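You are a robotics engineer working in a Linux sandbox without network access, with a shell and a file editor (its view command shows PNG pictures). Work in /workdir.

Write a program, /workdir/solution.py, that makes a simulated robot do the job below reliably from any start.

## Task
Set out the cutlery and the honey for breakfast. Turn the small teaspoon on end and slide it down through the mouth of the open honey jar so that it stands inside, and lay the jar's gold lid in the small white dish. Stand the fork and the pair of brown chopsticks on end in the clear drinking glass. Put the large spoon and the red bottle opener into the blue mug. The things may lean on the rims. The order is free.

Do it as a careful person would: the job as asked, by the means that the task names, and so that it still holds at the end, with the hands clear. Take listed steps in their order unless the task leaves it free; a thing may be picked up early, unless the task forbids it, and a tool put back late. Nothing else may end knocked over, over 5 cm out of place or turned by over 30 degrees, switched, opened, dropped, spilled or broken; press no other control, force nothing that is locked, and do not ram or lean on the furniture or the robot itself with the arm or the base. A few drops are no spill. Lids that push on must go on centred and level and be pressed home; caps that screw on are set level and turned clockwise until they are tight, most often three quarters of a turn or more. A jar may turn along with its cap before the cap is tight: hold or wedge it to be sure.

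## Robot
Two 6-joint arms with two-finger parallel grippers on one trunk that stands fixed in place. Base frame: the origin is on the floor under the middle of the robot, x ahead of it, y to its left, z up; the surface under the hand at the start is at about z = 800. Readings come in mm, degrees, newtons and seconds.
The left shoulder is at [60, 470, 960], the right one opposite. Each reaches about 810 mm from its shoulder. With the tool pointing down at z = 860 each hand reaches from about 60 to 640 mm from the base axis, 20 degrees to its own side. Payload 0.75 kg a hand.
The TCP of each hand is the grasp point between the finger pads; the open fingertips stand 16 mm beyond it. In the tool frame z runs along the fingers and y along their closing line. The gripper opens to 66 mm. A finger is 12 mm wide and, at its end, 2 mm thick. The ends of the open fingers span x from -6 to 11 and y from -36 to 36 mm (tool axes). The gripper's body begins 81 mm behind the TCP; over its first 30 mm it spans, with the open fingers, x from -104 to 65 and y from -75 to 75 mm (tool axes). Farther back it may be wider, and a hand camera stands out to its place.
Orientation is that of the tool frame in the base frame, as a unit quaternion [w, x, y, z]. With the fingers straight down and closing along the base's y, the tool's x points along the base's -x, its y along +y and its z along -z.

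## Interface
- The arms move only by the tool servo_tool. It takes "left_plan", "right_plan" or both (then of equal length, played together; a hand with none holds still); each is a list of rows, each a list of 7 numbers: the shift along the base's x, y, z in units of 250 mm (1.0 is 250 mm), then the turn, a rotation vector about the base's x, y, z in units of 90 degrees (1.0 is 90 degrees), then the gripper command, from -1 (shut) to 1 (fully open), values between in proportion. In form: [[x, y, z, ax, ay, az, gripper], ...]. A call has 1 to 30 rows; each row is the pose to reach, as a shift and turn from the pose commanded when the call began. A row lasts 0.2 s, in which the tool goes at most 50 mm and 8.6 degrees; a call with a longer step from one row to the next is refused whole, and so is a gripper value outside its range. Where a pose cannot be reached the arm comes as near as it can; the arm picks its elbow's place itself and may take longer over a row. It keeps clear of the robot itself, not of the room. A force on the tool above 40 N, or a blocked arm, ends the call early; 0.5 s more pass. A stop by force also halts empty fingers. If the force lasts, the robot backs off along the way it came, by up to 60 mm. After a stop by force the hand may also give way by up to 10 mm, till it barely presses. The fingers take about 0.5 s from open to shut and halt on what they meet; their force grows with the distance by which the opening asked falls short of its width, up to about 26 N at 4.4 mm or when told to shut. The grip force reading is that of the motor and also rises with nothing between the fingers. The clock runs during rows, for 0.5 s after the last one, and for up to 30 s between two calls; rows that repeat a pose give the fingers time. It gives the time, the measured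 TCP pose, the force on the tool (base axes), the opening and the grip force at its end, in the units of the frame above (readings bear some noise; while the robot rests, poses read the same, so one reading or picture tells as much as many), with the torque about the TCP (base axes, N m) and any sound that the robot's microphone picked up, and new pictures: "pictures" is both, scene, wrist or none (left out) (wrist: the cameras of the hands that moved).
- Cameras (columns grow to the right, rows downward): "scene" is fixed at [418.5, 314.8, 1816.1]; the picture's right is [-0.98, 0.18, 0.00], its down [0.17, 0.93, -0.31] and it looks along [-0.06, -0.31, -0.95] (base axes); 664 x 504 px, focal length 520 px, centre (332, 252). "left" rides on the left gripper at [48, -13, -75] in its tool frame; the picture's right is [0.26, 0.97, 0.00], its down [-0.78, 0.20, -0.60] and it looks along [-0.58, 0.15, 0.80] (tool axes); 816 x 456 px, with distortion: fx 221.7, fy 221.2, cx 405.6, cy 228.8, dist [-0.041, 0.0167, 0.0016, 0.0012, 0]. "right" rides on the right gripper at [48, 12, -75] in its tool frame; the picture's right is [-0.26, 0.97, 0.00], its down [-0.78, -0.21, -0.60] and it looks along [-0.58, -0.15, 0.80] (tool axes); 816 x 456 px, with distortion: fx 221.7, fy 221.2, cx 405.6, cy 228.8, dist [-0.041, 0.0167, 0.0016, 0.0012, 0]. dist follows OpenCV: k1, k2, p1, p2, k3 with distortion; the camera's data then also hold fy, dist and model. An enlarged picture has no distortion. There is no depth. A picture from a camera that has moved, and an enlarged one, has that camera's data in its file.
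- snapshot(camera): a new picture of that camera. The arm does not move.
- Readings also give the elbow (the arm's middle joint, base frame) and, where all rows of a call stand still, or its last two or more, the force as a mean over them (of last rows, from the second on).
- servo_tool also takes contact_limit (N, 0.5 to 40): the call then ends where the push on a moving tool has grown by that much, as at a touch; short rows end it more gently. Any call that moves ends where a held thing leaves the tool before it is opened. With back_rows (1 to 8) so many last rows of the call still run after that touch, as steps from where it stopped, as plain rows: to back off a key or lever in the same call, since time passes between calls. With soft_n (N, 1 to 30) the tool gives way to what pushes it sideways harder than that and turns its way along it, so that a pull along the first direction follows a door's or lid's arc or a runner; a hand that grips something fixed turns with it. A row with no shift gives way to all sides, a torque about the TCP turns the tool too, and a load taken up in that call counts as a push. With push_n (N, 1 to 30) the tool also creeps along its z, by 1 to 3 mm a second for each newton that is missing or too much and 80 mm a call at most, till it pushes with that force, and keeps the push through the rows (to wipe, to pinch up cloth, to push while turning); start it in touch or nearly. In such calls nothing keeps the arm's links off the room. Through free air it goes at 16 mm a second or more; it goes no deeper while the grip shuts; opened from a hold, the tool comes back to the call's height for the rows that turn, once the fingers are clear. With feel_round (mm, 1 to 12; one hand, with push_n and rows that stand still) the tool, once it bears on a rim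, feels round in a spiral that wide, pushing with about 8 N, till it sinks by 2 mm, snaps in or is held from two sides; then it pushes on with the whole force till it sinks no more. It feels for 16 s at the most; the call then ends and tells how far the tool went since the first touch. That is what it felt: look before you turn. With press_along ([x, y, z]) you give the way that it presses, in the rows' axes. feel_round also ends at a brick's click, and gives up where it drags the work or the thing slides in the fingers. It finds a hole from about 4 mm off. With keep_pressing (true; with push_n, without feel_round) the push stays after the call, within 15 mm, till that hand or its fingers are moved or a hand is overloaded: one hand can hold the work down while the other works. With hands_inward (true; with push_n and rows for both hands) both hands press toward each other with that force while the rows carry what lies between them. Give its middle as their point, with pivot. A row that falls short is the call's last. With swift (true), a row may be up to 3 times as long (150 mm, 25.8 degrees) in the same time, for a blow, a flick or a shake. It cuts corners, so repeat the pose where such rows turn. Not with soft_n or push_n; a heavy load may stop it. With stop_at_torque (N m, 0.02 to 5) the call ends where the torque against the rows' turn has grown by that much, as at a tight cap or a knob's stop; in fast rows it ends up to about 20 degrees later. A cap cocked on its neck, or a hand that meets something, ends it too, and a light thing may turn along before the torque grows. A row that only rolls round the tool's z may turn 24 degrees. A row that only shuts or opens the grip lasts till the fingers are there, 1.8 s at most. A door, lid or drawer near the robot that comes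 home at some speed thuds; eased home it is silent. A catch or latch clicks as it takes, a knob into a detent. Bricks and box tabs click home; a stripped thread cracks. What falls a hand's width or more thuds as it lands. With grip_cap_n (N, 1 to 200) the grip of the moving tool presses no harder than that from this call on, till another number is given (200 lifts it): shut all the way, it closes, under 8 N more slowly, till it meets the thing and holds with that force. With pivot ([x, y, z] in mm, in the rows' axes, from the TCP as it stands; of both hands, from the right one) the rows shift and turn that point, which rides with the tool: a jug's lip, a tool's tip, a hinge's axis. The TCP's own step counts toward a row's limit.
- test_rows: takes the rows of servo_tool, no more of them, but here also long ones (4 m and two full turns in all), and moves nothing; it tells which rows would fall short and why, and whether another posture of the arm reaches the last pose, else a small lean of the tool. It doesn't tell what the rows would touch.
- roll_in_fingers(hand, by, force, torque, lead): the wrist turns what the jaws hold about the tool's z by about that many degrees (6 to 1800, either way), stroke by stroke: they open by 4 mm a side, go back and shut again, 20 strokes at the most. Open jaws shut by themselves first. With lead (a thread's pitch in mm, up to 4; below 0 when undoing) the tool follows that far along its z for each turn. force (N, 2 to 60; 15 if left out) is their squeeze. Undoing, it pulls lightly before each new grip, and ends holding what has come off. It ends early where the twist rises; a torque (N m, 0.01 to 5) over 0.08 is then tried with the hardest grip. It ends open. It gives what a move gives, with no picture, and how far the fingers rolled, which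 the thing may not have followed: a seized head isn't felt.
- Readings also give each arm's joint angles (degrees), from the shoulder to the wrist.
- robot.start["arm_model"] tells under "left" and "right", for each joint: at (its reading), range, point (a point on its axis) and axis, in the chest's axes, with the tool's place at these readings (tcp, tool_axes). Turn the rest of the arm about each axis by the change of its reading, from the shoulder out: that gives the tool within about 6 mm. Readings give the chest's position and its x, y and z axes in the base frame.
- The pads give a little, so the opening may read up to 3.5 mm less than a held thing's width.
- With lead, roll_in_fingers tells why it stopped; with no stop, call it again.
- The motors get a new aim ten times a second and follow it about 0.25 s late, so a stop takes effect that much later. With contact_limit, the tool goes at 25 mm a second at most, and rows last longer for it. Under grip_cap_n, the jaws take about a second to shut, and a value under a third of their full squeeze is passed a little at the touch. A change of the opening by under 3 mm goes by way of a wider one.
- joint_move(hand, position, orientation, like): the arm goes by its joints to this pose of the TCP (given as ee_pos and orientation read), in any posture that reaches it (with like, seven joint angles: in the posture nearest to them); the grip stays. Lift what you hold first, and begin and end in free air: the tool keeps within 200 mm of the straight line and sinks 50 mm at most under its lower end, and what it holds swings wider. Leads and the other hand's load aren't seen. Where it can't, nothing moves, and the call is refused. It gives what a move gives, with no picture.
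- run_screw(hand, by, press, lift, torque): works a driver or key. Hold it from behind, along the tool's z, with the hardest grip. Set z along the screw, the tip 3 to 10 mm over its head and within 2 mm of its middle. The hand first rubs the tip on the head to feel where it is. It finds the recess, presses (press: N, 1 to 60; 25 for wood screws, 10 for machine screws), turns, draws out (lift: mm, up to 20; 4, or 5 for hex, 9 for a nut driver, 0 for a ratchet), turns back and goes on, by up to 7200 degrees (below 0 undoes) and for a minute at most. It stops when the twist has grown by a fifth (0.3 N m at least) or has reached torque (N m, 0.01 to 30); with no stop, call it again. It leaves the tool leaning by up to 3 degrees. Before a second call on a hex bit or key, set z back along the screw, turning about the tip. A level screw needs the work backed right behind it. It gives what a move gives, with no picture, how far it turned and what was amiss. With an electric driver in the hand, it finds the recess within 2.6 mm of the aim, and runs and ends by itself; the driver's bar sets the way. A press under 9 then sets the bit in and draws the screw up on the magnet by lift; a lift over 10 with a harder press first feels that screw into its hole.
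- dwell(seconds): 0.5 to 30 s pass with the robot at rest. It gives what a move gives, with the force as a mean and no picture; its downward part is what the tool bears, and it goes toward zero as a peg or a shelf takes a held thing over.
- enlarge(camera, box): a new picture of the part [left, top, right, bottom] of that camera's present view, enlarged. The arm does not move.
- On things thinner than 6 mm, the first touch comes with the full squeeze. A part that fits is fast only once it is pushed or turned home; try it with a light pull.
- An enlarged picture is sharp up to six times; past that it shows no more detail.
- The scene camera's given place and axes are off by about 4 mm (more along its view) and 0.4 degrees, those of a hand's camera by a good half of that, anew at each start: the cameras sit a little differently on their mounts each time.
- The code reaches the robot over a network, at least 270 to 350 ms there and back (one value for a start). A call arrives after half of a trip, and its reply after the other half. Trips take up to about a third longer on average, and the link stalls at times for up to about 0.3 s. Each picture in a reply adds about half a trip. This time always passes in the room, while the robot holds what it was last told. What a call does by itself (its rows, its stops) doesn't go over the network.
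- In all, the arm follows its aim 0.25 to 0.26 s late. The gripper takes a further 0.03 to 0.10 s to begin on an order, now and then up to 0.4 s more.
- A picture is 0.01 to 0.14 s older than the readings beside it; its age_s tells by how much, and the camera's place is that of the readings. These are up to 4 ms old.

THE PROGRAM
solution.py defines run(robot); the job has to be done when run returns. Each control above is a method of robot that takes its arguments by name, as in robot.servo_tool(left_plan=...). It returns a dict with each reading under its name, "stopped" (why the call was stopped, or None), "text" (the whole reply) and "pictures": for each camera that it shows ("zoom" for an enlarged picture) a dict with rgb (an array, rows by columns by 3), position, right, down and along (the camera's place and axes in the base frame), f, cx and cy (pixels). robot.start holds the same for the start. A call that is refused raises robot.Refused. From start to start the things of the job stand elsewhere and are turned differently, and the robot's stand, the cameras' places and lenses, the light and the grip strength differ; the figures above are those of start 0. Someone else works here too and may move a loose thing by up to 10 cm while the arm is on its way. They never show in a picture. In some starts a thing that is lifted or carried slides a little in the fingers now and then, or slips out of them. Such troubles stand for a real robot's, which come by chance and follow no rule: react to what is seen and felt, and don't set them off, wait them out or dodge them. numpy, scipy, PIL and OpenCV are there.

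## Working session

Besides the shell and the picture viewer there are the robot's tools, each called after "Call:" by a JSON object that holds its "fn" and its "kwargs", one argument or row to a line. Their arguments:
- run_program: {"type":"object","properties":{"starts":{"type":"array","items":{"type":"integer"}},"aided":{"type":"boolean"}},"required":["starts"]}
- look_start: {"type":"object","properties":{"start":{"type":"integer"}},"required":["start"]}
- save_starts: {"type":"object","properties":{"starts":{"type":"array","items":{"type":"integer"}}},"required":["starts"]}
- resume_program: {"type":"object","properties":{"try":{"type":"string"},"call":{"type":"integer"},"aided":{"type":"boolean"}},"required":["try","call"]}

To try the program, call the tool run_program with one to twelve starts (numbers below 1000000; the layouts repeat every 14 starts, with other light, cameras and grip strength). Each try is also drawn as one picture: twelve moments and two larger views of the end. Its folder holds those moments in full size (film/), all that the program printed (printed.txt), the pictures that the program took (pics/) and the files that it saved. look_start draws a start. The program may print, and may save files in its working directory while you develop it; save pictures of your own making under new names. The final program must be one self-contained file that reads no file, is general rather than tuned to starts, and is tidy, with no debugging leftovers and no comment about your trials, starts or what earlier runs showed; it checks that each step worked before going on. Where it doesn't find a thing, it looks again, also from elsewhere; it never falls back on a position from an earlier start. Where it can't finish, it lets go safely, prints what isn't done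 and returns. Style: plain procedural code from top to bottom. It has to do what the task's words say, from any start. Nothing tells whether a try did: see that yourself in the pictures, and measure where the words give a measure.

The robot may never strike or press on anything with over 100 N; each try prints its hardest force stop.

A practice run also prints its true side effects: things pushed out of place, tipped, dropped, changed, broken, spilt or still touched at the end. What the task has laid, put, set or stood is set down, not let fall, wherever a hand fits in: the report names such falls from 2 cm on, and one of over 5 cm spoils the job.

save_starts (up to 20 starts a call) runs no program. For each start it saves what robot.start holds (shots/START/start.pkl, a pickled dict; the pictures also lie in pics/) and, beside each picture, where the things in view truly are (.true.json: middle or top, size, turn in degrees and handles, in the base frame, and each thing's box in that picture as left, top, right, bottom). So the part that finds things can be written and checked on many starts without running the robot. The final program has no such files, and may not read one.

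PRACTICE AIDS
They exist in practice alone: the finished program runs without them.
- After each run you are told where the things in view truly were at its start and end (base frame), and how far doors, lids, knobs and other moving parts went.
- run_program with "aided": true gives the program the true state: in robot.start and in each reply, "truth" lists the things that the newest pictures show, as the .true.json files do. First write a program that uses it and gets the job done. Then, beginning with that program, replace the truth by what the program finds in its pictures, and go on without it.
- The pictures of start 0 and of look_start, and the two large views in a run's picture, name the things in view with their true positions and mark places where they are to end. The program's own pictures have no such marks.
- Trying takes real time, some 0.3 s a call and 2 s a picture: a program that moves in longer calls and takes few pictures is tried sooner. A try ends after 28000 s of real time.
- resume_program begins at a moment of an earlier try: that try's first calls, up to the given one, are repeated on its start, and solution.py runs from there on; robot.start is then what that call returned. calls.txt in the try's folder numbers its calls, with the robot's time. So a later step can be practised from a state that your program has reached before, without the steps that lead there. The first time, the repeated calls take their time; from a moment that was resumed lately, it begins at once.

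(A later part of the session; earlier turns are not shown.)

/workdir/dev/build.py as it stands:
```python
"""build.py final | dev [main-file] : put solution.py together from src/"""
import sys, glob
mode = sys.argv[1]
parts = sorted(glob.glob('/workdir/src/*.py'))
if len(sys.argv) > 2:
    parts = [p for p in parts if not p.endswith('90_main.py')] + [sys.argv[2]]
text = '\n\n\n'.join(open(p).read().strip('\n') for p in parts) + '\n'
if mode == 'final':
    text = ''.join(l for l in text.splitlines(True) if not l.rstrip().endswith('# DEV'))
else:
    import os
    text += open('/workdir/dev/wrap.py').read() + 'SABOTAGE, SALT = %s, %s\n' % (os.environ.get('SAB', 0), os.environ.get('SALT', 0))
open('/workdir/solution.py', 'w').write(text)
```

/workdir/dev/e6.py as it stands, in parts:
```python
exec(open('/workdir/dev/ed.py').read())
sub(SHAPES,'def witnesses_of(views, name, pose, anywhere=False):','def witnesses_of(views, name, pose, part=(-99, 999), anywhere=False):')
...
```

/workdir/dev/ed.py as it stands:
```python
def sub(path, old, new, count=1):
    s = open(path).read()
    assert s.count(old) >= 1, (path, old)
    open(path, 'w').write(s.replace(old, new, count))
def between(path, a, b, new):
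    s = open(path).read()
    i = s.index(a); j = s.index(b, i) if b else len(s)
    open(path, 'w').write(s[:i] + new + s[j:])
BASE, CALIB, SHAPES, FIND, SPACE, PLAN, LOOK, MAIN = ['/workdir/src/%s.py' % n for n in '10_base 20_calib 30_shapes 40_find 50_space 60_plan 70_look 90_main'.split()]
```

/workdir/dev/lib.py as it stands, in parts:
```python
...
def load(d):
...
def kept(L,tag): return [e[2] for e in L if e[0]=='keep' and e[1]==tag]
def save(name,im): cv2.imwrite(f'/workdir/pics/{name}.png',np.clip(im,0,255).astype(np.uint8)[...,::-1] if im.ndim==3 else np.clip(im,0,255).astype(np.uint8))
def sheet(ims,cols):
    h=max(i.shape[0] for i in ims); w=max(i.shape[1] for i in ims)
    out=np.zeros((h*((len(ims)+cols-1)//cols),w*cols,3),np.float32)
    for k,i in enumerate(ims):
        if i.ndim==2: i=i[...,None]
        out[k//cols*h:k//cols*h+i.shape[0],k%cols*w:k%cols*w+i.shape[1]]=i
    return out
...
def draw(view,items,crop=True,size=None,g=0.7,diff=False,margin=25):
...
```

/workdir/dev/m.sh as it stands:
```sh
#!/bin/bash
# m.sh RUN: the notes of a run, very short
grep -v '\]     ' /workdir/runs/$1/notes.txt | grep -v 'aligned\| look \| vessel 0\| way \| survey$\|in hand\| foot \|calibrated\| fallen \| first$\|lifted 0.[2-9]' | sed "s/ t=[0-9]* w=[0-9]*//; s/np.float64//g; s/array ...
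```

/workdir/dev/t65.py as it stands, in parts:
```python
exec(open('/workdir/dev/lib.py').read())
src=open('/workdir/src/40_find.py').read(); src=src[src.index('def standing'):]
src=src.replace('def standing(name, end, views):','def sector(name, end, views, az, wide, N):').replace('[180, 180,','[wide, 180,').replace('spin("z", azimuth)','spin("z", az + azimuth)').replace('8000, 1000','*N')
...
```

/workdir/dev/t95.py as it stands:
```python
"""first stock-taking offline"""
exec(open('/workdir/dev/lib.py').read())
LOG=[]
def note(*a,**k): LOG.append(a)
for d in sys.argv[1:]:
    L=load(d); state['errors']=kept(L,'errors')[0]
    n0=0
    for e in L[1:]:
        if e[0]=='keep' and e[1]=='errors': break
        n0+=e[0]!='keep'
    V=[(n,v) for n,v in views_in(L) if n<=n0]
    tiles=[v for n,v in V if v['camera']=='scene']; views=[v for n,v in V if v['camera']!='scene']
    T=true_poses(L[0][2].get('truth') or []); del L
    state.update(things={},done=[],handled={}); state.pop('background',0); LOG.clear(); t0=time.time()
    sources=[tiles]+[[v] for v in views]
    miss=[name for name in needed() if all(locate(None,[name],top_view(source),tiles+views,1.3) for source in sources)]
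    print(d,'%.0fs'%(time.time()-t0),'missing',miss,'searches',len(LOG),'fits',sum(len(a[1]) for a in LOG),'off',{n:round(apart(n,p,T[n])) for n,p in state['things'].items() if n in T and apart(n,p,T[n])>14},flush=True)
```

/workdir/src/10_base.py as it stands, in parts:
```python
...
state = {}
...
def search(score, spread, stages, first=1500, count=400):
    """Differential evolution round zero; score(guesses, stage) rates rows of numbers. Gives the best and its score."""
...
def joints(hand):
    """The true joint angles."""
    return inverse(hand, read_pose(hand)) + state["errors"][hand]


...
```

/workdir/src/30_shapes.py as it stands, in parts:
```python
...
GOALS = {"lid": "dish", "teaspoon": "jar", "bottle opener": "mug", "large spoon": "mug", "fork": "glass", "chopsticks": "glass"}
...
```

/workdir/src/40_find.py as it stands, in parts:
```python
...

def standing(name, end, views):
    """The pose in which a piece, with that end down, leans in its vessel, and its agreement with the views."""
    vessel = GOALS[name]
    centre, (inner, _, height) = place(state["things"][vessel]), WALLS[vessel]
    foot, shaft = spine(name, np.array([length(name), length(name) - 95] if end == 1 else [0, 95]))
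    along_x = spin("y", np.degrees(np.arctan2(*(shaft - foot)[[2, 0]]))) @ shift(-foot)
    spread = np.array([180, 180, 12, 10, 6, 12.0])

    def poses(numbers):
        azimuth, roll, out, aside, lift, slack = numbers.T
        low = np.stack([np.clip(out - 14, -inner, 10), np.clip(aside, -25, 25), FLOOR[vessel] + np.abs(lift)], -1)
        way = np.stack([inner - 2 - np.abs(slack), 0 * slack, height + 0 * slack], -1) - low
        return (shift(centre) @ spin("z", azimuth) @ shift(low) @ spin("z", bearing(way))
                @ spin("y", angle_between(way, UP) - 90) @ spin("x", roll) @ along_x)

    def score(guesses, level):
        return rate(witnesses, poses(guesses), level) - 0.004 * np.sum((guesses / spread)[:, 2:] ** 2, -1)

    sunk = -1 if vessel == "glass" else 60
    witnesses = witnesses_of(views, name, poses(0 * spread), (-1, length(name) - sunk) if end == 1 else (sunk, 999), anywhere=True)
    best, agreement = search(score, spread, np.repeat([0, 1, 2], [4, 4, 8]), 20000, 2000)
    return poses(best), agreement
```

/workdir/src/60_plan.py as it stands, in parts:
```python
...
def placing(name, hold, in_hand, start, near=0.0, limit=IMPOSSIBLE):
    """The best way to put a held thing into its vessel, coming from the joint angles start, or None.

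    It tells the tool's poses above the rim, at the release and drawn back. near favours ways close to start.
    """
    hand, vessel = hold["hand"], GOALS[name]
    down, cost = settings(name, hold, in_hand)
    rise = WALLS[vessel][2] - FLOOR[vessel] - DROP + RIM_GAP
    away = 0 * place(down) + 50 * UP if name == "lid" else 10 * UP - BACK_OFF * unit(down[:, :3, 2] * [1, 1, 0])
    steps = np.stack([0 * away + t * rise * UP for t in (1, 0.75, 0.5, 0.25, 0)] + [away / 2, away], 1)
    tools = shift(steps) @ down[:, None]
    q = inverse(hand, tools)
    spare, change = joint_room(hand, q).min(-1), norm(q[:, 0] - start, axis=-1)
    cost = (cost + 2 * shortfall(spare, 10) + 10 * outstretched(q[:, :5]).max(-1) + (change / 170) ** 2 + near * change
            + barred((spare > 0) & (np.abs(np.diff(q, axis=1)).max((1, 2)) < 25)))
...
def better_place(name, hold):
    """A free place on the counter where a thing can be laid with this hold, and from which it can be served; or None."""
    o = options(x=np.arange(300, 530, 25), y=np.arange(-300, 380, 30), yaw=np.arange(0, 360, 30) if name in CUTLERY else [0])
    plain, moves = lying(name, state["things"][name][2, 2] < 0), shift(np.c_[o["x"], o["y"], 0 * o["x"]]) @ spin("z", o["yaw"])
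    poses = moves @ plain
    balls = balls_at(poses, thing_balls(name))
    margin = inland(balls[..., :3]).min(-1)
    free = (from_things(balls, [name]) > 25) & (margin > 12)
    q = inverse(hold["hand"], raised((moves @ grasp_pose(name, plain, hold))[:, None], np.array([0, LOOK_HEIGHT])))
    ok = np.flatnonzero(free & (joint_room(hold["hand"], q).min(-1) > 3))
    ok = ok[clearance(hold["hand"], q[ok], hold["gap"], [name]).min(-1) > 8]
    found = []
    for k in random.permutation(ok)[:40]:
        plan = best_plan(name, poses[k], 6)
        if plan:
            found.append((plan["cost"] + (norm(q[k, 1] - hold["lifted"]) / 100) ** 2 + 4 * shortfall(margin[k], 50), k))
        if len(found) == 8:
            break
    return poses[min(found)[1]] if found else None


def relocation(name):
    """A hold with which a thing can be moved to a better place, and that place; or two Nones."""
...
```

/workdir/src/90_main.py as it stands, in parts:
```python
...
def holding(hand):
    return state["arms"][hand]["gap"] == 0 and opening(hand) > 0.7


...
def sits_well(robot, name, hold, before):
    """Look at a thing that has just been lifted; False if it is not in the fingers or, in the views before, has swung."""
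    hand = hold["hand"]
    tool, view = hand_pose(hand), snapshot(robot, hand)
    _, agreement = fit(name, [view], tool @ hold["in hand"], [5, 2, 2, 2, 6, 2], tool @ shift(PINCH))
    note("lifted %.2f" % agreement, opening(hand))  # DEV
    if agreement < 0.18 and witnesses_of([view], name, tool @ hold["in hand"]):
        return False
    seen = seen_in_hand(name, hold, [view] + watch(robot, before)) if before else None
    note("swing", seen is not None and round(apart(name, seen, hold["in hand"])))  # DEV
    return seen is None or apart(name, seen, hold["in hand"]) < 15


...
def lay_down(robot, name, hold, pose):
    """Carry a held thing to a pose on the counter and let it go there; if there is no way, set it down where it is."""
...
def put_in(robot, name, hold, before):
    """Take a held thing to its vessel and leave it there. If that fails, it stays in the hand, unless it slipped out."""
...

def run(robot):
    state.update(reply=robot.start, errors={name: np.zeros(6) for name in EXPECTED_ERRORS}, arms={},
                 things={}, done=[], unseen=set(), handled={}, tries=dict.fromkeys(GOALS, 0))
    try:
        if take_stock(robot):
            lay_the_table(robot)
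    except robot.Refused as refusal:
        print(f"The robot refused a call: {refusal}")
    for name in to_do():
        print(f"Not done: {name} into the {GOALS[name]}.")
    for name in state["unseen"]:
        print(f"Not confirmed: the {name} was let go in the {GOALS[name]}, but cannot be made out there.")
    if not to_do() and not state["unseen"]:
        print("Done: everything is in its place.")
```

```bash
cd /workdir; for s in 84 85 86 87 88 89 90 91 92 94; do echo -n "== $s "; dev/m.sh 019_start$s | grep 'stopped\|examined\|missing\|no plan\|blocked\|swing [1-9][0-9]\|vessel [a-z ]* 0.1[0-5]\|vessel [a-z ]* 0.0' | tr '\n' ';' | sed 's/err\[[^]]*\]//g' | cut -c1-700; echo; done; grep 'in vessel large' runs/019_start90/notes.txt; cat > dev/t99.py <<'EOF'
exec(open('/workdir/dev/lib.py').read())
L=load(sys.argv[1]); state['errors']=kept(L,'errors')[-1]; ims=[]
for name,end,views,things,pose,truth in kept(L,'in vessel'):
    if name!=sys.argv[2]: continue
    ims+=[draw(v,[(name,pose,(0,255,0))],size=(400,280),margin=70) for v in views]
save('ih',sheet(ims,3))
EOF
OMP_NUM_THREADS=1 python3 dev/t99.py 019_start90 'large spoon'
```

```text
== 84 [77] teaspoon no plan e1 x 70 t -30 r 180 b 0 c 2.00 left [410. -90.6 800. ] 119.99;[109] examined teaspoon 0.44 0 [ 1. -2.7 57.2] ;[306] swing 10;

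== 85 
== 86 
== 87 [77] teaspoon no plan e1 x 70 t -18 r 0 b 0 c 1.29 right [425. -50. 800.] -90.00;[92] stopped servo_tool stopped in row 8 right the held thing left the tool; the commanded pose is now the mea;[104] examined teaspoon 0.52 0 [ 0.3 12.3 56. ] ;[104] teaspoon no plan e1 x 118 t -6 r 180 b 0 c 2.67 right [ 415. -149.4 800. ] -59.99;[130] examined teaspoon 0.52 0 [ 0.4 12.8 55.9] ;[130] teaspoon no plan e1 x 70 t -18 r 0 b 0 c 0.81 right [ 390. -119.4 800. ] -59.99;[161] examined teaspoon 0.37 0 [ 0.6 -4.4 57.1] ;

== 88 [141] swing 40;[157] examined bottle opener 0.44 0 [-2. -8.1 56.7] ;[177] examined bottle opener 0.46 2 [-3. -9.8 56.4] ;

== 89 
== 90 [104] examined teaspoon 0.44 2 [ -0.2 -12.7 55.9] ;[232] in vessel large spoon 0.10 ;

== 91 [93] stopped servo_tool stopped in row 16 left the held thing left the tool; the commanded pose is now the mea;[105] examined teaspoon 0.40 0 [ 0.1 17.4 54.6] ;[105] teaspoon no plan e1 x 70 t -6 r 180 b 0 c 0.56 right [325. 40. 800.] -90.00;[136] examined teaspoon 0.48 -1 [ 0.6 0.8 57.3] ;[204] swing 10;[205] stopped servo_tool stopped in row 18 right the held thing left the tool; the commanded pose is now the m;[217] examined bottle opener 0.35 3 [-4.2 9.2 56.4] ;

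== 92 [240] examined fork 0.39 0 [-0.2 0.5 57.3] ;

== 94 [73] teaspoon no plan e1 x 70 t -6 r 0 b 0 c 0.33 right [415. 0.6 800. ] -59.99;[106] examined teaspoon 0.37 0 [ 0.9 -9. 56.6] ;[170] swing 12;[264] swing 10;

[232 t=496 w=1414]  in vessel large spoon 0.10 err[ 2.3 13.9  4.1]
[241 t=531 w=1458]  in vessel large spoon 0.17 err[9.  8.4 1.4]
```

View /workdir/pics/ih.png

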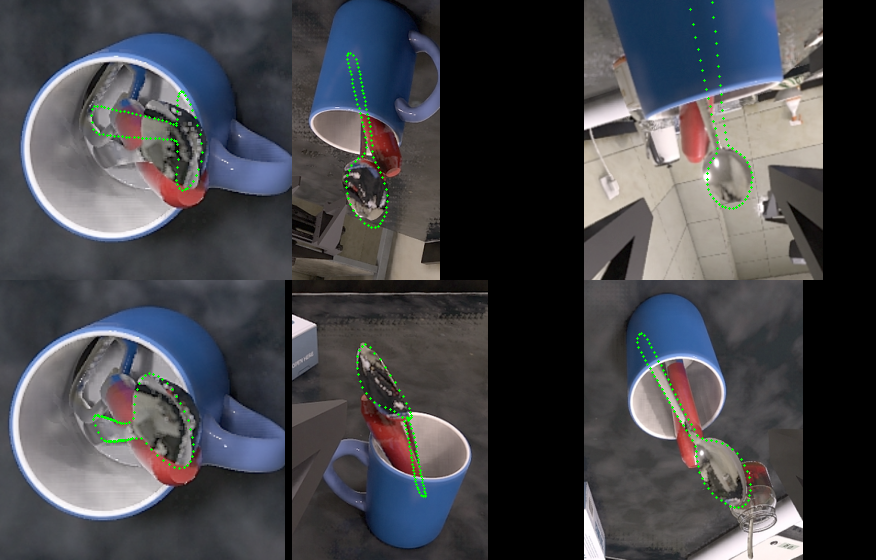

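```bash
cd /workdir && cat > dev/t100.py <<'EOF'
exec(open('/workdir/dev/lib.py').read())
import inspect as I
src=open('/workdir/src/40_find.py').read(); src=src[src.index('def standing'):].replace('else 60','else SUNK'); exec(src)
for d in sys.argv[1:]:
    L=load(d); state['errors']=kept(L,'errors')[-1]; KV=kept(L,'in vessel'); del L
    sp=[k for k in KV if k[0]=='large spoon']; op=[k for k in KV if k[0]=='bottle opener'][-1]; row=[]
    plain=lambda vs:[{k:x for k,x in v.items() if k!='before'} for v in vs]
    for SUNK in (60,90):
        state['things']=sp[-1][3]; end=sp[-1][1]
        row.append('%.2f %.2f null %.2f %.2f'%(standing('large spoon',end,sp[0][2])[1],standing('large spoon',end,plain(sp[-1][2]))[1],standing('large spoon',end,op[2])[1],standing('large spoon',end,plain(op[2]))[1]))
    print(d,end,' | '.join(row),flush=True)
EOF
OMP_NUM_THREADS=1 python3 dev/t100.py 019_start90 019_start87 018_start78 018_start83 017_start64 017_start67 019_start84 > /tmp/a.txt 2>&1 & OMP_NUM_THREADS=1 python3 dev/t100.py 019_start85 019_start86 019_start88 018_start82 017_start68 017_start69 019_start92 > /tmp/b.txt 2>&1; wait; cat /tmp/a.txt /tmp/b.txt
```

```text
019_start90 -1 0.10 0.14 null 0.14 0.16 | 0.13 0.14 null 0.13 0.15
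019_start87 -1 0.17 0.20 null 0.14 0.16 | 0.17 0.17 null 0.19 0.19
018_start78 -1 0.16 0.15 null 0.13 0.14 | 0.16 0.15 null 0.11 0.12
018_start83 1 0.16 0.16 null 0.18 0.17 | 0.15 0.17 null 0.14 0.16
017_start64 -1 0.17 0.15 null 0.11 0.14 | 0.16 0.14 null 0.12 0.13
017_start67 -1 0.17 0.19 null 0.12 0.14 | 0.21 0.23 null 0.11 0.14
019_start84 -1 0.22 0.22 null 0.15 0.16 | 0.24 0.25 null 0.13 0.15
019_start85 -1 0.28 0.26 null 0.15 0.17 | 0.31 0.32 null 0.13 0.16
019_start86 -1 0.23 0.23 null 0.20 0.22 | 0.23 0.25 null 0.17 0.19
019_start88 -1 0.23 0.26 null 0.14 0.17 | 0.27 0.29 null 0.11 0.15
018_start82 -1 0.17 0.18 null 0.16 0.15 | 0.18 0.19 null 0.20 0.20
017_start68 -1 0.24 0.24 null 0.16 0.16 | 0.27 0.27 null 0.20 0.19
017_start69 1 0.27 0.28 null 0.15 0.17 | 0.31 0.34 null 0.13 0.14
019_start92 -1 0.16 0.19 null 0.11 0.12 | 0.19 0.20 null 0.11 0.12
```

```bash
cd /workdir && python3 dev/build.py final && cat > dev/lint.py <<'EOF'
import ast,builtins,symtable,re
src=open('/workdir/solution.py').read(); tree=ast.parse(src)
top=symtable.symtable(src,'s','exec'); G={s.get_name() for s in top.get_symbols() if s.is_assigned() or s.is_imported() or s.is_namespace()}
loads=[n.id for n in ast.walk(tree) if isinstance(n,ast.Name) and isinstance(n.ctx,ast.Load)]
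print('unused globals',sorted(G-set(loads)-{'run'}))
def walk(t):
    for s in t.get_symbols():
        if s.is_global() and s.is_referenced() and s.get_name() not in G and not hasattr(builtins,s.get_name()): print('undefined',t.get_name(),s.get_name())
    for c in t.get_children(): walk(c)
walk(top)
for f in ast.walk(tree):
    if isinstance(f,ast.FunctionDef):
        st={n.id for n in ast.walk(f) if isinstance(n,ast.Name) and isinstance(n.ctx,ast.Store)}|{a.arg for a in f.args.args}
        ld={n.id for n in ast.walk(f) if isinstance(n,ast.Name) and isinstance(n.ctx,ast.Load)}
        if st-ld-{'_'}: print('unused local',f.name,st-ld-{'_'})
        if st&G: print('shadows',f.name,st&G)
print(len(src.splitlines()),'lines; longest',max(map(len,src.splitlines())), [m for m in re.findall(r'truth|DEV|note\(|keep\(|open\(|pickle|start \d',src)])
EOF
python3 dev/lint.py; grep -n '#' solution.py | grep -v -- '-----' | cut -c1-170
```

```text
unused globals []
shadows nudge {'x'}
shadows read_pose {'y', 'x'}
shadows project {'y', 'x'}
shadows shows {'y'}
shadows plane {'y', 'x'}
shadows close_up {'middle'}
shadows correlate {'reach'}
shadows rough_pose {'reach', 'fit'}
shadows match_to_map {'fit', 'reach'}
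shadows fit_errors {'x'}
shadows calibrate {'reach'}
shadows sections {'x'}
shadows spine {'x'}
shadows skin {'y', 'x'}
shadows outline {'line', 'reach', 'x'}
shadows edge_field {'around'}
shadows rate {'ends'}
shadows telltale {'y', 'x'}
shadows candidates {'y', 'x'}
shadows thing_balls {'x'}
shadows distances {'reach'}
shadows clearance {'y', 'x'}
shadows breadth {'x'}
shadows grip_point {'x'}
shadows tip_height {'x'}
shadows holds_on {'x'}
shadows ends {'x'}
shadows scene_tiles {'y', 'x'}
shadows lookouts {'y', 'x'}
shadows surroundings {'reach'}
shadows locate {'y', 'x'}
unused local put_in {'vessel'}
shadows get_ready {'y', 'x'}
shadows misses {'x'}
1724 lines; longest 146 []
18:# What the program has learnt so far: the last readings, the calibration, the things' poses.
281:# The pattern of the counter, as the scene camera maps it, is found again in the hand cameras' pictures.
282:# That gives the joints' offsets and the errors of all three camera mounts.
409:# A piece of cutlery lies along its own x, from the handle's end, with z up from the counter. Each row is a
410:# section: x, half width, height of its edges, and how far it bulges below and above them.
431:# Edges inside a piece's outline, each from one (x, y) to another: tines, the opener's hole, the paper band.
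436:# A round thing stands on its own origin. Each row is a circle: radius, height, and how far round it shows to
437:# either side of the viewer. FLANKS gives the outer wall, as radius and height at its foot and at its top.
586:        # A stroke that is seen nearly end on counts for little.
615:# The things in the order in which they are sought, each with the least agreement that counts as seeing it.
668:        # An edge that runs on beyond the ends belongs to something else.
732:    # At the border of the known stretch the counter may end, so a part that lies there may hang lower.
785:# Balls (x, y, z, radius) in the tool's frame. A finger's y counts from its pad.
913:            # A load keeps low and over the free part of the counter for as long as it can.
1033:# Where a piece may be held: which end goes down (1 the head, -1 the handle), the grip's distance from the
1034:# handle's end, and a cost. HANDHOLDS are such distances for only moving it on the counter.
1098:        # Banking lifts one fingertip, which would then miss a thin part that lies low.
1110:    # After repeated failures, other holds get their turn.
1135:        # Any deeper, and the opened fingers would wedge in the dish.
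1149:    # A piece that fell across another one would have its foot levered up, so both lean the same way.
1263:# Poses of the left hand from which its camera sees the counter: place, azimuth and tilt. The right hand mirrors them.
1400:    # Where a hand's camera has looked in vain, the scene camera's word is not enough.
1471:        # A piece slides along its handle, rolls about it, and swings about the fingers' closing line.
1512:    # In the first tries, a piece that has rolled or swung in the fingers is set down again.
```

```bash
cd /workdir && python3 - <<'EOF'
exec(open('/workdir/dev/ed.py').read())
import re
def rename(path,func,old,new):
    s=open(path).read(); a=s.index('def %s('%func); m=re.search(r'\n\n\n',s[a:]); b=a+m.start() if m else len(s)
    body=s[a:b]; head,rest=body[:len('def %s('%func)],body[len('def %s('%func):]
    parts=re.split(r'("""(?:.|\n)*?""")',rest)
    rest=''.join(p if p.startswith('"""') else re.sub(r'(?<![\w"])%s(?![\w("])'%old,new,p) for p in parts)
    assert head+rest!=body,(func,old); open(path,'w').write(s[:a]+head+rest+s[b:])
rename(BASE,'close_up','middle','centre')
for f in('correlate','rough_pose','match_to_map','calibrate'): rename(CALIB,f,'reach','span')
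for f in('rough_pose','match_to_map'): rename(CALIB,f,'fit','scores')
rename(SHAPES,'outline','line','curve'); rename(SHAPES,'outline','reach','extent'); rename(SHAPES,'edge_field','around','nearby'); rename(SHAPES,'rate','ends','pixels')
rename(SPACE,'distances','reach','margin'); rename(LOOK,'surroundings','reach','radius')
sub(MAIN,'''    hand, vessel = hold["hand"], GOALS[name]
    way = placing(name, hold, hold["in hand"], joints(hand))''','''    hand = hold["hand"]
    way = placing(name, hold, hold["in hand"], joints(hand))''')
sub(MAIN,'''    if plan:
        put_in(robot, name, hold, before)
    if holding(hold["hand"]):
        aside = better_place(name, hold) if aside is None else aside
        lay_down(robot, name, hold, state["things"][name] if aside is None else aside)
''','''    try:
        if plan:
            put_in(robot, name, hold, before)
    finally:
        if holding(hold["hand"]):
            aside = better_place(name, hold) if aside is None else aside
            lay_down(robot, name, hold, state["things"][name] if aside is None else aside)
''')
sub(MAIN,'def run(robot):\n','def run(robot):\n    state.clear()\n')
sub(MAIN,'# In the first tries, a piece that has rolled or swung in the fingers is set down again.','# A piece that has rolled or swung in the fingers is set down again, unless it keeps doing so.')
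EOF
diff -r old/src_019 src | grep '^>' | cut -c1-170; python3 dev/build.py final; python3 dev/lint.py | grep -v "{'[xy]'\(, '[xy]'\)\?}"; python3 -c "import solution"; OMP_NUM_THREADS=1 python3 dev/t95.py 019_start90
```

```text
>     centre = np.clip((low + high) / 2, half, size - half)
>     return enlarged(robot, camera, [int(round(v)) for v in np.r_[centre - half, centre + half]])
> def correlate(view, eye, span):
>     known = cv2.copyMakeBorder(state["map"]["pattern"], span, span, span, span, cv2.BORDER_CONSTANT)
>     fits = [cv2.matchTemplate(known[i - PATCH:i + PATCH + 1 + 2 * span, j - PATCH:j + PATCH + 1 + 2 * span],
>     span, eye = 36, camera_pose(view)
>     places, fits = correlate(view, eye, span)
>     fits = np.array([cv2.dilate(np.maximum(scores, 0) ** 3, np.ones((3, 3))) for scores in fits])
>         cell = np.clip(np.rint(np.tensordot(guesses, slopes[..., :2], 1) / MAP_STEP).astype(int) + span, 0, 2 * span)
> def match_to_map(view, eye, span):
>     for spot, scores in zip(*correlate(view, eye, span)):
>         i, j = np.unravel_index(scores.argmax(), scores.shape)
>         if scores[i, j] < 0.5 or not (0 < i < 2 * span and 0 < j < 2 * span):
>         peak = [k - span + 0.5 * (a - c) / (a + c - 2 * b - 1e-9)
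>                 for k, (a, b, c) in ((i, scores[i - 1:i + 2, j]), (j, scores[i, j - 1:j + 2]))]
>         weights.append(min(1, (scores[i, j] - 0.3) / 0.5) * min(1, 250 / norm(spot - place(eye))))
>     for span, softness in ((8, 2.5), (4, 1.5)):
>         state["matches"] = [match_to_map(view, camera_pose(view), span) for view in views]
>         return np.vstack([strokes_along(curve) for curve in lines])
>         extent = np.hypot(width * ny, depth * nz) + 1e-6
>         lines.append(np.stack([x, width ** 2 * ny / extent, z + depth ** 2 * nz / extent], -1))
>     return np.vstack([strokes_along(curve) for curve in lines])
>     nearby = cv2.GaussianBlur(np.sqrt(xx + yy), (0, 0), 8) ** 2
>     return np.dstack([yy - xx, -2 * xy]) / (xx + yy + 2 * nearby + noise ** 2)[..., None]
>         pixels = project(seen["view"], carried(poses, seen["strokes"].reshape(-1, 3)), seen["eye"])
>         a, b = pixels[:, 0::2], pixels[:, 1::2]
>     margin = balls[..., 3:] + obstacles[:, 3].max() + 40
>     near = np.all((balls[..., :3] > obstacles[:, :3].min(0) - margin) & (balls[..., :3] < obstacles[:, :3].max(0) + margin), -1)
>     radius, height = {"dish": (60, 80), "jar": (60, 270)}.get(vessel, (125, 230))
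>                                                        radius * heading(np.arange(0, 360, 45)) + height * UP])
>     # A piece that has rolled or swung in the fingers is set down again, unless it keeps doing so.
>     hand = hold["hand"]
>     try:
>         if plan:
>             put_in(robot, name, hold, before)
>     finally:
>         if holding(hold["hand"]):
>             aside = better_place(name, hold) if aside is None else aside
>             lay_down(robot, name, hold, state["things"][name] if aside is None else aside)
>     state.clear()
unused globals []
1727 lines; longest 146 []
019_start90 37s missing [] searches 10 fits 16 off {}
```

```bash
cd /workdir && cp -r src old/src_020 && cp solution.py old/final_020.py
```

```text
(no output)
```

Call:
{"fn": "run_program", "kwargs": {
  "starts": [107,108,109,110,111,112,113,114,115,116]
}}

```text
start 107: the program ran to its end; ended at 628 s after 307 calls; force stops 0; side effects: none; picture: runs/020_start107/film.png
truly, at the start (base frame, mm): teaspoon middle [423.0, -106.0, 807.0], turned -167.0 degrees; honey jar top [603.0, -101.0, 804.0], turned 89.0 degrees; fork middle [393.0, 138.0, 811.0], turned -88.0 degrees; tumbler top [470.0, 30.0, 812.0], turned -90.0 degrees; chopsticks middle [300.0, 48.0, 804.0], turned 84.0 degrees; bottle opener middle [282.0, -153.0, 812.0], turned 69.0 degrees; mug top [586.0, -237.0, 807.0], turned -123.0 degrees; spoon middle [423.0, -329.0, 809.0], turned -75.0 degrees; lid middle [310.0, 250.0, 807.0], turned -90.0 degrees; dip dish middle [443.0, 301.0, 815.0], turned 93.0 degrees; tumbler middle [470.0, 30.0, 846.0], turned -90.0 degrees; mug middle [576.0, -252.0, 847.0], turned -123.0 degrees; honey jar middle [603.0, -101.0, 848.0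], turned 89.0 degrees
truly, at the end (base frame, mm): teaspoon middle [615.0, -103.0, 870.0], turned 164.0 degrees; honey jar top [603.0, -101.0, 804.0], turned 89.0 degrees; fork middle [501.0, 24.0, 890.0], turned 169.0 degrees; tumbler top [470.0, 30.0, 812.0], turned -90.0 degrees; chopsticks middle [510.0, 38.0, 905.0], turned -171.0 degrees; bottle opener middle [592.0, -234.0, 870.0], turned 160.0 degrees; mug top [586.0, -237.0, 807.0], turned -123.0 degrees; spoon middle [612.0, -253.0, 881.0], turned -15.0 degrees; lid middle [442.0, 301.0, 818.0], turned -75.0 degrees; dip dish middle [443.0, 301.0, 815.0], turned 93.0 degrees; mug middle [576.0, -252.0, 847.0], turned -123.0 degrees
truly, parts that move: kettle switch turns from 0 (shut) to 14 (open) degrees: 0 at the start, 0 to 0 on the way, 0 at the end; kitchen scale tare button slides from 0 (shut) to 2 (open) mm: -0 at the start, -0 to -0 on the way, -0 at the end; carton flap turns from 0 (shut) to 170 (open) degrees: 0 at the start, 0 to 0 on the way, 0 at the end; front dust tab turns from 0 (shut) to 150 (open) degrees: -0 at the start, -0 to -0 on the way, -0 at the end
Done: everything is in its place.

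start 108: the program ran to its end; ended at 741 s after 370 calls; force stops 0; side effects: none; picture: runs/020_start108/film.png
truly, at the start (base frame, mm): teaspoon middle [482.0, -43.0, 807.0], turned -111.0 degrees; honey jar top [577.0, 32.0, 804.0], turned 76.0 degrees; fork middle [450.0, 159.0, 811.0], turned 86.0 degrees; tumbler top [538.0, 141.0, 812.0], turned 23.0 degrees; chopsticks middle [383.0, 159.0, 804.0], turned 104.0 degrees; bottle opener middle [370.0, -154.0, 812.0], turned 87.0 degrees; mug top [590.0, -203.0, 807.0], turned 33.0 degrees; spoon middle [471.0, -252.0, 809.0], turned -96.0 degrees; lid middle [410.0, 350.0, 807.0], turned -90.0 degrees; dip dish middle [528.0, 455.0, 815.0], turned -34.0 degrees; tumbler middle [538.0, 141.0, 846.0], turned 23.0 degrees; honey jar middle [577.0, 32.0, 848.0], turned 76.0 degrees; mug middle [605.0, -193.0, 847.0], turned 33.0 degrees
truly, at the end (base frame, mm): teaspoon middle [591.0, 35.0, 871.0], turned 180.0 degrees; honey jar top [577.0, 32.0, 804.0], turned 76.0 degrees; fork middle [537.0, 110.0, 891.0], turned 85.0 degrees; tumbler top [538.0, 141.0, 812.0], turned 24.0 degrees; chopsticks middle [527.0, 103.0, 908.0], turned 92.0 degrees; bottle opener middle [595.0, -200.0, 870.0], turned 170.0 degrees; mug top [590.0, -203.0, 807.0], turned 33.0 degrees; spoon middle [619.0, -214.0, 882.0], turned -8.0 degrees; lid middle [528.0, 455.0, 818.0], turned -76.0 degrees; dip dish middle [528.0, 455.0, 815.0], turned -34.0 degrees
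truly, parts that move: kitchen scale tare button slides from 0 (shut) to 2 (open) mm: -0 at the start, -0 to -0 on the way, -0 at the end; carton flap turns from 0 (shut) to 170 (open) degrees: 0 at the start, 0 to 0 on the way, 0 at the end; kettle switch turns from 0 (shut) to 14 (open) degrees: 0 at the start, 0 to 0 on the way, 0 at the end; front dust tab turns from 0 (shut) to 150 (open) degrees: -0 at the start, -0 to -0 on the way, -0 at the end; second drawer slides from 0 (shut) to 595 (open) mm: 0 at the start, 0 to 0 on the way, 0 at the end
Done: everything is in its place.

start 109: the program ran to its end; ended at 632 s after 316 calls; force stops 0; side effects: none; picture: runs/020_start109/film.png
truly, at the start (base frame, mm): teaspoon middle [412.0, -128.0, 807.0], turned 18.0 degrees; honey jar top [652.0, -95.0, 804.0], turned -120.0 degrees; fork middle [407.0, 95.0, 811.0], turned 85.0 degrees; tumbler top [490.0, 36.0, 812.0], turned 177.0 degrees; chopsticks middle [300.0, 119.0, 804.0], turned -90.0 degrees; bottle opener middle [348.0, -265.0, 812.0], turned -107.0 degrees; mug top [583.0, -289.0, 807.0], turned -43.0 degrees; spoon middle [430.0, -320.0, 809.0], turned -90.0 degrees; lid middle [360.0, 250.0, 807.0], turned -90.0 degrees; dip dish middle [491.0, 287.0, 815.0], turned -13.0 degrees; tumbler middle [490.0, 36.0, 846.0], turned 177.0 degrees; mug middle [596.0, -301.0, 847.0], turned -43.0 degrees
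truly, at the end (base frame, mm): teaspoon middle [662.0, -93.0, 869.0], turned 173.0 degrees; honey jar top [652.0, -95.0, 804.0], turned -120.0 degrees; fork middle [476.0, 8.0, 891.0], turned 70.0 degrees; tumbler top [490.0, 36.0, 812.0], turned 177.0 degrees; chopsticks middle [489.0, -6.0, 908.0], turned 70.0 degrees; bottle opener middle [583.0, -284.0, 870.0], turned -116.0 degrees; mug top [583.0, -289.0, 807.0], turned -43.0 degrees; spoon middle [605.0, -267.0, 883.0], turned 67.0 degrees; lid middle [490.0, 286.0, 818.0], turned -74.0 degrees; dip dish middle [491.0, 287.0, 815.0], turned -13.0 degrees; mug middle [596.0, -301.0, 847.0], turned -43.0 degrees
truly, parts that move: kettle switch turns from 0 (shut) to 14 (open) degrees: 0 at the start, 0 to 0 on the way, 0 at the end; kitchen scale tare button slides from 0 (shut) to 2 (open) mm: -0 at the start, -0 to -0 on the way, -0 at the end; carton flap turns from 0 (shut) to 170 (open) degrees: 0 at the start, 0 to 0 on the way, 0 at the end; front dust tab turns from 0 (shut) to 150 (open) degrees: -0 at the start, -0 to -0 on the way, -0 at the end; kettle lid turns from 0 (shut) to 82 (open) degrees: -0 at the start, -0 to -0 on the way, -0 at the end
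Done: everything is in its place.

start 110: the program ran to its end; ended at 684 s after 343 calls; force stops 0; side effects: none; picture: runs/020_start110/film.png
truly, at the start (base frame, mm): teaspoon middle [380.0, -100.0, 807.0], turned -90.0 degrees; honey jar top [623.0, -80.0, 804.0], turned -143.0 degrees; fork middle [338.0, 169.0, 811.0], turned 0.0 degrees; tumbler top [467.0, 43.0, 812.0], turned -95.0 degrees; chopsticks middle [290.0, 17.0, 804.0], turned -109.0 degrees; bottle opener middle [283.0, -205.0, 812.0], turned -126.0 degrees; mug top [572.0, -303.0, 807.0], turned 81.0 degrees; spoon middle [360.0, -318.0, 809.0], turned 0.0 degrees; lid middle [310.0, 250.0, 807.0], turned -90.0 degrees; dip dish middle [431.0, 299.0, 815.0], turned 150.0 degrees; tumbler middle [467.0, 43.0, 846.0], turned -95.0 degrees; mug middle [575.0, -285.0, 847.0], turned 81.0 degrees; honey jar middle [623.0, -80.0, 848.0], turned -143.0 degrees
truly, at the end (base frame, mm): teaspoon middle [629.0, -67.0, 872.0], turned -118.0 degrees; honey jar top [623.0, -80.0, 804.0], turned -143.0 degrees; fork middle [475.0, 13.0, 890.0], turned 104.0 degrees; tumbler top [467.0, 43.0, 812.0], turned -95.0 degrees; chopsticks middle [467.0, 2.0, 905.0], turned 91.0 degrees; bottle opener middle [576.0, -301.0, 870.0], turned 178.0 degrees; mug top [572.0, -303.0, 807.0], turned 81.0 degrees; spoon middle [586.0, -313.0, 894.0], turned 27.0 degrees; lid middle [432.0, 299.0, 818.0], turned -79.0 degrees; dip dish middle [431.0, 299.0, 815.0], turned 150.0 degrees; mug middle [575.0, -285.0, 847.0], turned 81.0 degrees
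truly, parts that move: kitchen scale tare button slides from 0 (shut) to 2 (open) mm: -0 at the start, -0 to -0 on the way, -0 at the end; kettle switch turns from 0 (shut) to 14 (open) degrees: 0 at the start, 0 to 0 on the way, 0 at the end; carton flap turns from 0 (shut) to 170 (open) degrees: 0 at the start, 0 to 0 on the way, 0 at the end; front dust tab turns from 0 (shut) to 150 (open) degrees: -0 at the start, -0 to -0 on the way, -0 at the end
Done: everything is in its place.

start 111: the program ran to its end; ended at 598 s after 303 calls; force stops 0; side effects: none; picture: runs/020_start111/film.png
truly, at the start (base frame, mm): teaspoon middle [464.0, -36.0, 807.0], turned 79.0 degrees; honey jar top [564.0, 13.0, 804.0], turned -156.0 degrees; fork middle [430.0, 220.0, 811.0], turned -90.0 degrees; tumbler top [511.0, 121.0, 812.0], turned -79.0 degrees; chopsticks middle [335.0, 116.0, 804.0], turned -62.0 degrees; bottle opener middle [372.0, -177.0, 812.0], turned 177.0 degrees; mug top [583.0, -179.0, 807.0], turned 88.0 degrees; spoon middle [514.0, -261.0, 809.0], turned -1.0 degrees; lid middle [360.0, 350.0, 807.0], turned -90.0 degrees; dip dish middle [486.0, 439.0, 815.0], turned 120.0 degrees; tumbler middle [511.0, 121.0, 846.0], turned -79.0 degrees; honey jar middle [564.0, 13.0, 848.0], turned -156.0 degrees; mug middle [584.0, -161.0, 847.0], turned 88.0 degrees
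truly, at the end (base frame, mm): teaspoon middle [576.0, 16.0, 870.0], turned -178.0 degrees; honey jar top [564.0, 13.0, 804.0], turned -156.0 degrees; fork middle [543.0, 121.0, 890.0], turned -177.0 degrees; tumbler top [511.0, 121.0, 812.0], turned -79.0 degrees; chopsticks middle [551.0, 135.0, 908.0], turned -179.0 degrees; bottle opener middle [587.0, -176.0, 871.0], turned -175.0 degrees; mug top [583.0, -184.0, 807.0], turned 95.0 degrees; spoon middle [578.0, -172.0, 891.0], turned -72.0 degrees; lid middle [486.0, 438.0, 818.0], turned -78.0 degrees; dip dish middle [486.0, 439.0, 815.0], turned 120.0 degrees
truly, parts that move: kitchen scale tare button slides from 0 (shut) to 2 (open) mm: -0 at the start, -0 to -0 on the way, -0 at the end; front dust tab turns from 0 (shut) to 150 (open) degrees: -0 at the start, -0 to -0 on the way, -0 at the end; carton flap turns from 0 (shut) to 170 (open) degrees: 0 at the start, 0 to 0 on the way, 0 at the end; kettle switch turns from 0 (shut) to 14 (open) degrees: 0 at the start, 0 to 0 on the way, 0 at the end
Done: everything is in its place.

start 112: the program ran to its end; ended at 733 s after 353 calls; force stops 0; side effects: none; picture: runs/020_start112/film.png
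truly, at the start (base frame, mm): teaspoon middle [496.0, -40.0, 807.0], turned 116.0 degrees; honey jar top [593.0, -22.0, 804.0], turned 171.0 degrees; fork middle [430.0, 220.0, 811.0], turned -90.0 degrees; tumbler top [517.0, 105.0, 812.0], turned -27.0 degrees; chopsticks middle [386.0, 163.0, 804.0], turned 95.0 degrees; bottle opener middle [317.0, -101.0, 812.0], turned 93.0 degrees; mug top [544.0, -166.0, 807.0], turned -94.0 degrees; spoon middle [401.0, -208.0, 809.0], turned 93.0 degrees; lid middle [360.0, 350.0, 807.0], turned -90.0 degrees; dip dish middle [501.0, 299.0, 815.0], turned 94.0 degrees; tumbler middle [517.0, 105.0, 846.0], turned -27.0 degrees; mug middle [543.0, -184.0, 847.0], turned -94.0 degrees; honey jar middle [593.0, -22.0, 848.0], turned 171.0 degrees
truly, at the end (base frame, mm): teaspoon middle [603.0, -18.0, 870.0], turned -166.0 degrees; honey jar top [593.0, -22.0, 804.0], turned 171.0 degrees; fork middle [548.0, 108.0, 890.0], turned -175.0 degrees; tumbler top [517.0, 105.0, 812.0], turned -27.0 degrees; chopsticks middle [558.0, 97.0, 909.0], turned -171.0 degrees; bottle opener middle [548.0, -162.0, 870.0], turned -174.0 degrees; mug top [544.0, -166.0, 807.0], turned -94.0 degrees; spoon middle [575.0, -169.0, 883.0], turned 4.0 degrees; lid middle [501.0, 298.0, 818.0], turned -89.0 degrees; dip dish middle [501.0, 299.0, 815.0], turned 94.0 degrees
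truly, parts that move: kitchen scale tare button slides from 0 (shut) to 2 (open) mm: -0 at the start, -0 to -0 on the way, -0 at the end; kettle switch turns from 0 (shut) to 14 (open) degrees: 0 at the start, 0 to 0 on the way, 0 at the end; carton flap turns from 0 (shut) to 170 (open) degrees: 0 at the start, 0 to 0 on the way, 0 at the end; front dust tab turns from 0 (shut) to 150 (open) degrees: -0 at the start, -0 to -0 on the way, -0 at the end
Done: everything is in its place.

start 113: the program ran to its end; ended at 749 s after 370 calls; force stops 0; side effects: none; picture: runs/020_start113/film.png
truly, at the start (base frame, mm): teaspoon middle [289.0, -149.0, 807.0], turned 25.0 degrees; honey jar top [547.0, -120.0, 804.0], turned -168.0 degrees; fork middle [366.0, 91.0, 811.0], turned -91.0 degrees; tumbler top [444.0, 37.0, 812.0], turned 108.0 degrees; chopsticks middle [313.0, 59.0, 804.0], turned 94.0 degrees; bottle opener middle [290.0, -304.0, 812.0], turned 119.0 degrees; mug top [566.0, -241.0, 807.0], turned 23.0 degrees; spoon middle [433.0, -332.0, 809.0], turned -83.0 degrees; lid middle [310.0, 250.0, 807.0], turned -90.0 degrees; dip dish middle [419.0, 322.0, 815.0], turned 36.0 degrees; tumbler middle [444.0, 37.0, 846.0], turned 108.0 degrees; mug middle [582.0, -234.0, 847.0], turned 23.0 degrees; honey jar middle [547.0, -120.0, 848.0], turned -168.0 degrees
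truly, at the end (base frame, mm): teaspoon middle [553.0, -107.0, 872.0], turned -122.0 degrees; honey jar top [547.0, -120.0, 804.0], turned -168.0 degrees; fork middle [475.0, 31.0, 891.0], turned 167.0 degrees; tumbler top [444.0, 37.0, 812.0], turned 108.0 degrees; chopsticks middle [484.0, 40.0, 905.0], turned -178.0 degrees; bottle opener middle [568.0, -246.0, 870.0], turned 156.0 degrees; mug top [566.0, -241.0, 807.0], turned 23.0 degrees; spoon middle [595.0, -247.0, 881.0], turned -30.0 degrees; lid middle [420.0, 322.0, 818.0], turned -74.0 degrees; dip dish middle [419.0, 322.0, 815.0], turned 36.0 degrees; mug middle [582.0, -234.0, 847.0], turned 23.0 degrees
truly, parts that move: kitchen scale tare button slides from 0 (shut) to 2 (open) mm: -0 at the start, -0 to -0 on the way, -0 at the end; kettle switch turns from 0 (shut) to 14 (open) degrees: 0 at the start, 0 to 0 on the way, 0 at the end; carton flap turns from 0 (shut) to 170 (open) degrees: 0 at the start, 0 to 0 on the way, 0 at the end; front dust tab turns from 0 (shut) to 150 (open) degrees: -0 at the start, -0 to -0 on the way, -0 at the end
Done: everything is in its place.

start 114: the program ran to its end; ended at 565 s after 299 calls; force stops 0; side effects: none; picture: runs/020_start114/film.png
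truly, at the start (base frame, mm): teaspoon middle [500.0, -136.0, 807.0], turned 79.0 degrees; honey jar top [596.0, -60.0, 804.0], turned 61.0 degrees; fork middle [480.0, 170.0, 811.0], turned -90.0 degrees; tumbler top [579.0, 87.0, 812.0], turned -94.0 degrees; chopsticks middle [375.0, 136.0, 804.0], turned 80.0 degrees; bottle opener middle [375.0, -194.0, 812.0], turned 79.0 degrees; mug top [619.0, -190.0, 807.0], turned -8.0 degrees; spoon middle [532.0, -284.0, 809.0], turned -1.0 degrees; lid middle [410.0, 300.0, 807.0], turned -90.0 degrees; dip dish middle [560.0, 270.0, 815.0], turned -90.0 degrees; honey jar middle [596.0, -60.0, 848.0], turned 61.0 degrees; tumbler middle [579.0, 87.0, 846.0], turned -94.0 degrees; mug middle [637.0, -192.0, 847.0], turned -8.0 degrees
truly, at the end (base frame, mm): teaspoon middle [607.0, -60.0, 870.0], turned 166.0 degrees; honey jar top [596.0, -60.0, 804.0], turned 61.0 degrees; fork middle [610.0, 85.0, 891.0], turned 176.0 degrees; tumbler top [579.0, 87.0, 812.0], turned -94.0 degrees; chopsticks middle [618.0, 71.0, 909.0], turned 177.0 degrees; bottle opener middle [624.0, -187.0, 870.0], turned 167.0 degrees; mug top [619.0, -190.0, 807.0], turned -8.0 degrees; spoon middle [646.0, -203.0, 881.0], turned -6.0 degrees; lid middle [561.0, 270.0, 817.0], turned -90.0 degrees; dip dish middle [560.0, 270.0, 815.0], turned -90.0 degrees
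truly, parts that move: kitchen scale tare button slides from 0 (shut) to 2 (open) mm: -0 at the start, -0 to -0 on the way, -0 at the end; kettle switch turns from 0 (shut) to 14 (open) degrees: 0 at the start, 0 to 0 on the way, 0 at the end; carton flap turns from 0 (shut) to 170 (open) degrees: 0 at the start, 0 to 0 on the way, 0 at the end; front dust tab turns from 0 (shut) to 150 (open) degrees: -0 at the start, -0 to -0 on the way, -0 at the end
Done: everything is in its place.

start 115: the program ran to its end; ended at 660 s after 329 calls; force stops 0; side effects: none; picture: runs/020_start115/film.png
truly, at the start (base frame, mm): teaspoon middle [430.0, 0.0, 807.0], turned -90.0 degrees; honey jar top [509.0, 34.0, 804.0], turned -4.0 degrees; fork middle [425.0, 192.0, 811.0], turned 94.0 degrees; tumbler top [509.0, 135.0, 812.0], turned -167.0 degrees; chopsticks middle [340.0, 166.0, 804.0], turned 87.0 degrees; bottle opener middle [360.0, -54.0, 812.0], turned 77.0 degrees; mug top [654.0, -96.0, 807.0], turned 69.0 degrees; spoon middle [551.0, -265.0, 809.0], turned -128.0 degrees; lid middle [360.0, 350.0, 807.0], turned -90.0 degrees; dip dish middle [487.0, 423.0, 815.0], turned 83.0 degrees; honey jar middle [509.0, 34.0, 848.0], turned -4.0 degrees; tumbler middle [509.0, 135.0, 846.0], turned -167.0 degrees; mug middle [660.0, -79.0, 847.0], turned 69.0 degrees
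truly, at the end (base frame, mm): teaspoon middle [508.0, 46.0, 871.0], turned -91.0 degrees; fork middle [523.0, 107.0, 890.0], turned 117.0 degrees; tumbler top [509.0, 135.0, 812.0], turned -166.0 degrees; chopsticks middle [515.0, 94.0, 905.0], turned 101.0 degrees; bottle opener middle [658.0, -90.0, 870.0], turned -171.0 degrees; mug top [654.0, -96.0, 807.0], turned 69.0 degrees; spoon middle [684.0, -98.0, 881.0], turned 17.0 degrees; lid middle [487.0, 422.0, 818.0], turned -73.0 degrees; dip dish middle [487.0, 423.0, 815.0], turned 83.0 degrees
truly, parts that move: kitchen scale tare button slides from 0 (shut) to 2 (open) mm: -0 at the start, -0 to -0 on the way, -0 at the end; carton flap turns from 0 (shut) to 170 (open) degrees: 0 at the start, 0 to 0 on the way, 0 at the end; kettle switch turns from 0 (shut) to 14 (open) degrees: 0 at the start, 0 to 0 on the way, 0 at the end; front dust tab turns from 0 (shut) to 150 (open) degrees: -0 at the start, -0 to -0 on the way, -0 at the end
Done: everything is in its place.

start 116: the program ran to its end; ended at 644 s after 327 calls; force stops 0; side effects: none; picture: runs/020_start116/film.png
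truly, at the start (base frame, mm): teaspoon middle [340.0, -41.0, 807.0], turned -11.0 degrees; honey jar top [551.0, -64.0, 804.0], turned 134.0 degrees; fork middle [384.0, 125.0, 811.0], turned -91.0 degrees; tumbler top [467.0, 53.0, 812.0], turned -65.0 degrees; chopsticks middle [310.0, 129.0, 804.0], turned -85.0 degrees; bottle opener middle [315.0, -167.0, 812.0], turned 110.0 degrees; mug top [594.0, -219.0, 807.0], turned -46.0 degrees; spoon middle [412.0, -226.0, 809.0], turned 91.0 degrees; lid middle [310.0, 300.0, 807.0], turned -90.0 degrees; dip dish middle [460.0, 270.0, 815.0], turned -90.0 degrees; tumbler middle [467.0, 53.0, 846.0], turned -65.0 degrees; honey jar middle [551.0, -64.0, 848.0], turned 134.0 degrees; mug middle [606.0, -232.0, 847.0], turned -46.0 degrees
truly, at the end (base frame, mm): teaspoon middle [555.0, -53.0, 870.0], turned -113.0 degrees; honey jar top [551.0, -64.0, 804.0], turned 135.0 degrees; fork middle [498.0, 59.0, 890.0], turned -172.0 degrees; tumbler top [467.0, 53.0, 812.0], turned -65.0 degrees; chopsticks middle [508.0, 47.0, 909.0], turned -169.0 degrees; bottle opener middle [599.0, -215.0, 870.0], turned 172.0 degrees; mug top [594.0, -219.0, 807.0], turned -46.0 degrees; spoon middle [623.0, -230.0, 881.0], turned -1.0 degrees; lid middle [460.0, 270.0, 818.0], turned -74.0 degrees; dip dish middle [460.0, 270.0, 815.0], turned -90.0 degrees; large folded baking paper sheet middle [582.0, 325.0, 800.0]
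truly, parts that move: kitchen scale tare button slides from 0 (shut) to 2 (open) mm: -0 at the start, -0 to -0 on the way, -0 at the end; kettle switch turns from 0 (shut) to 14 (open) degrees: 0 at the start, 0 to 0 on the way, 0 at the end; carton flap turns from 0 (shut) to 170 (open) degrees: 0 at the start, 0 to 0 on the way, 0 at the end; front dust tab turns from 0 (shut) to 150 (open) degrees: -0 at the start, -0 to -0 on the way, -0 at the end
Done: everything is in its place.
```

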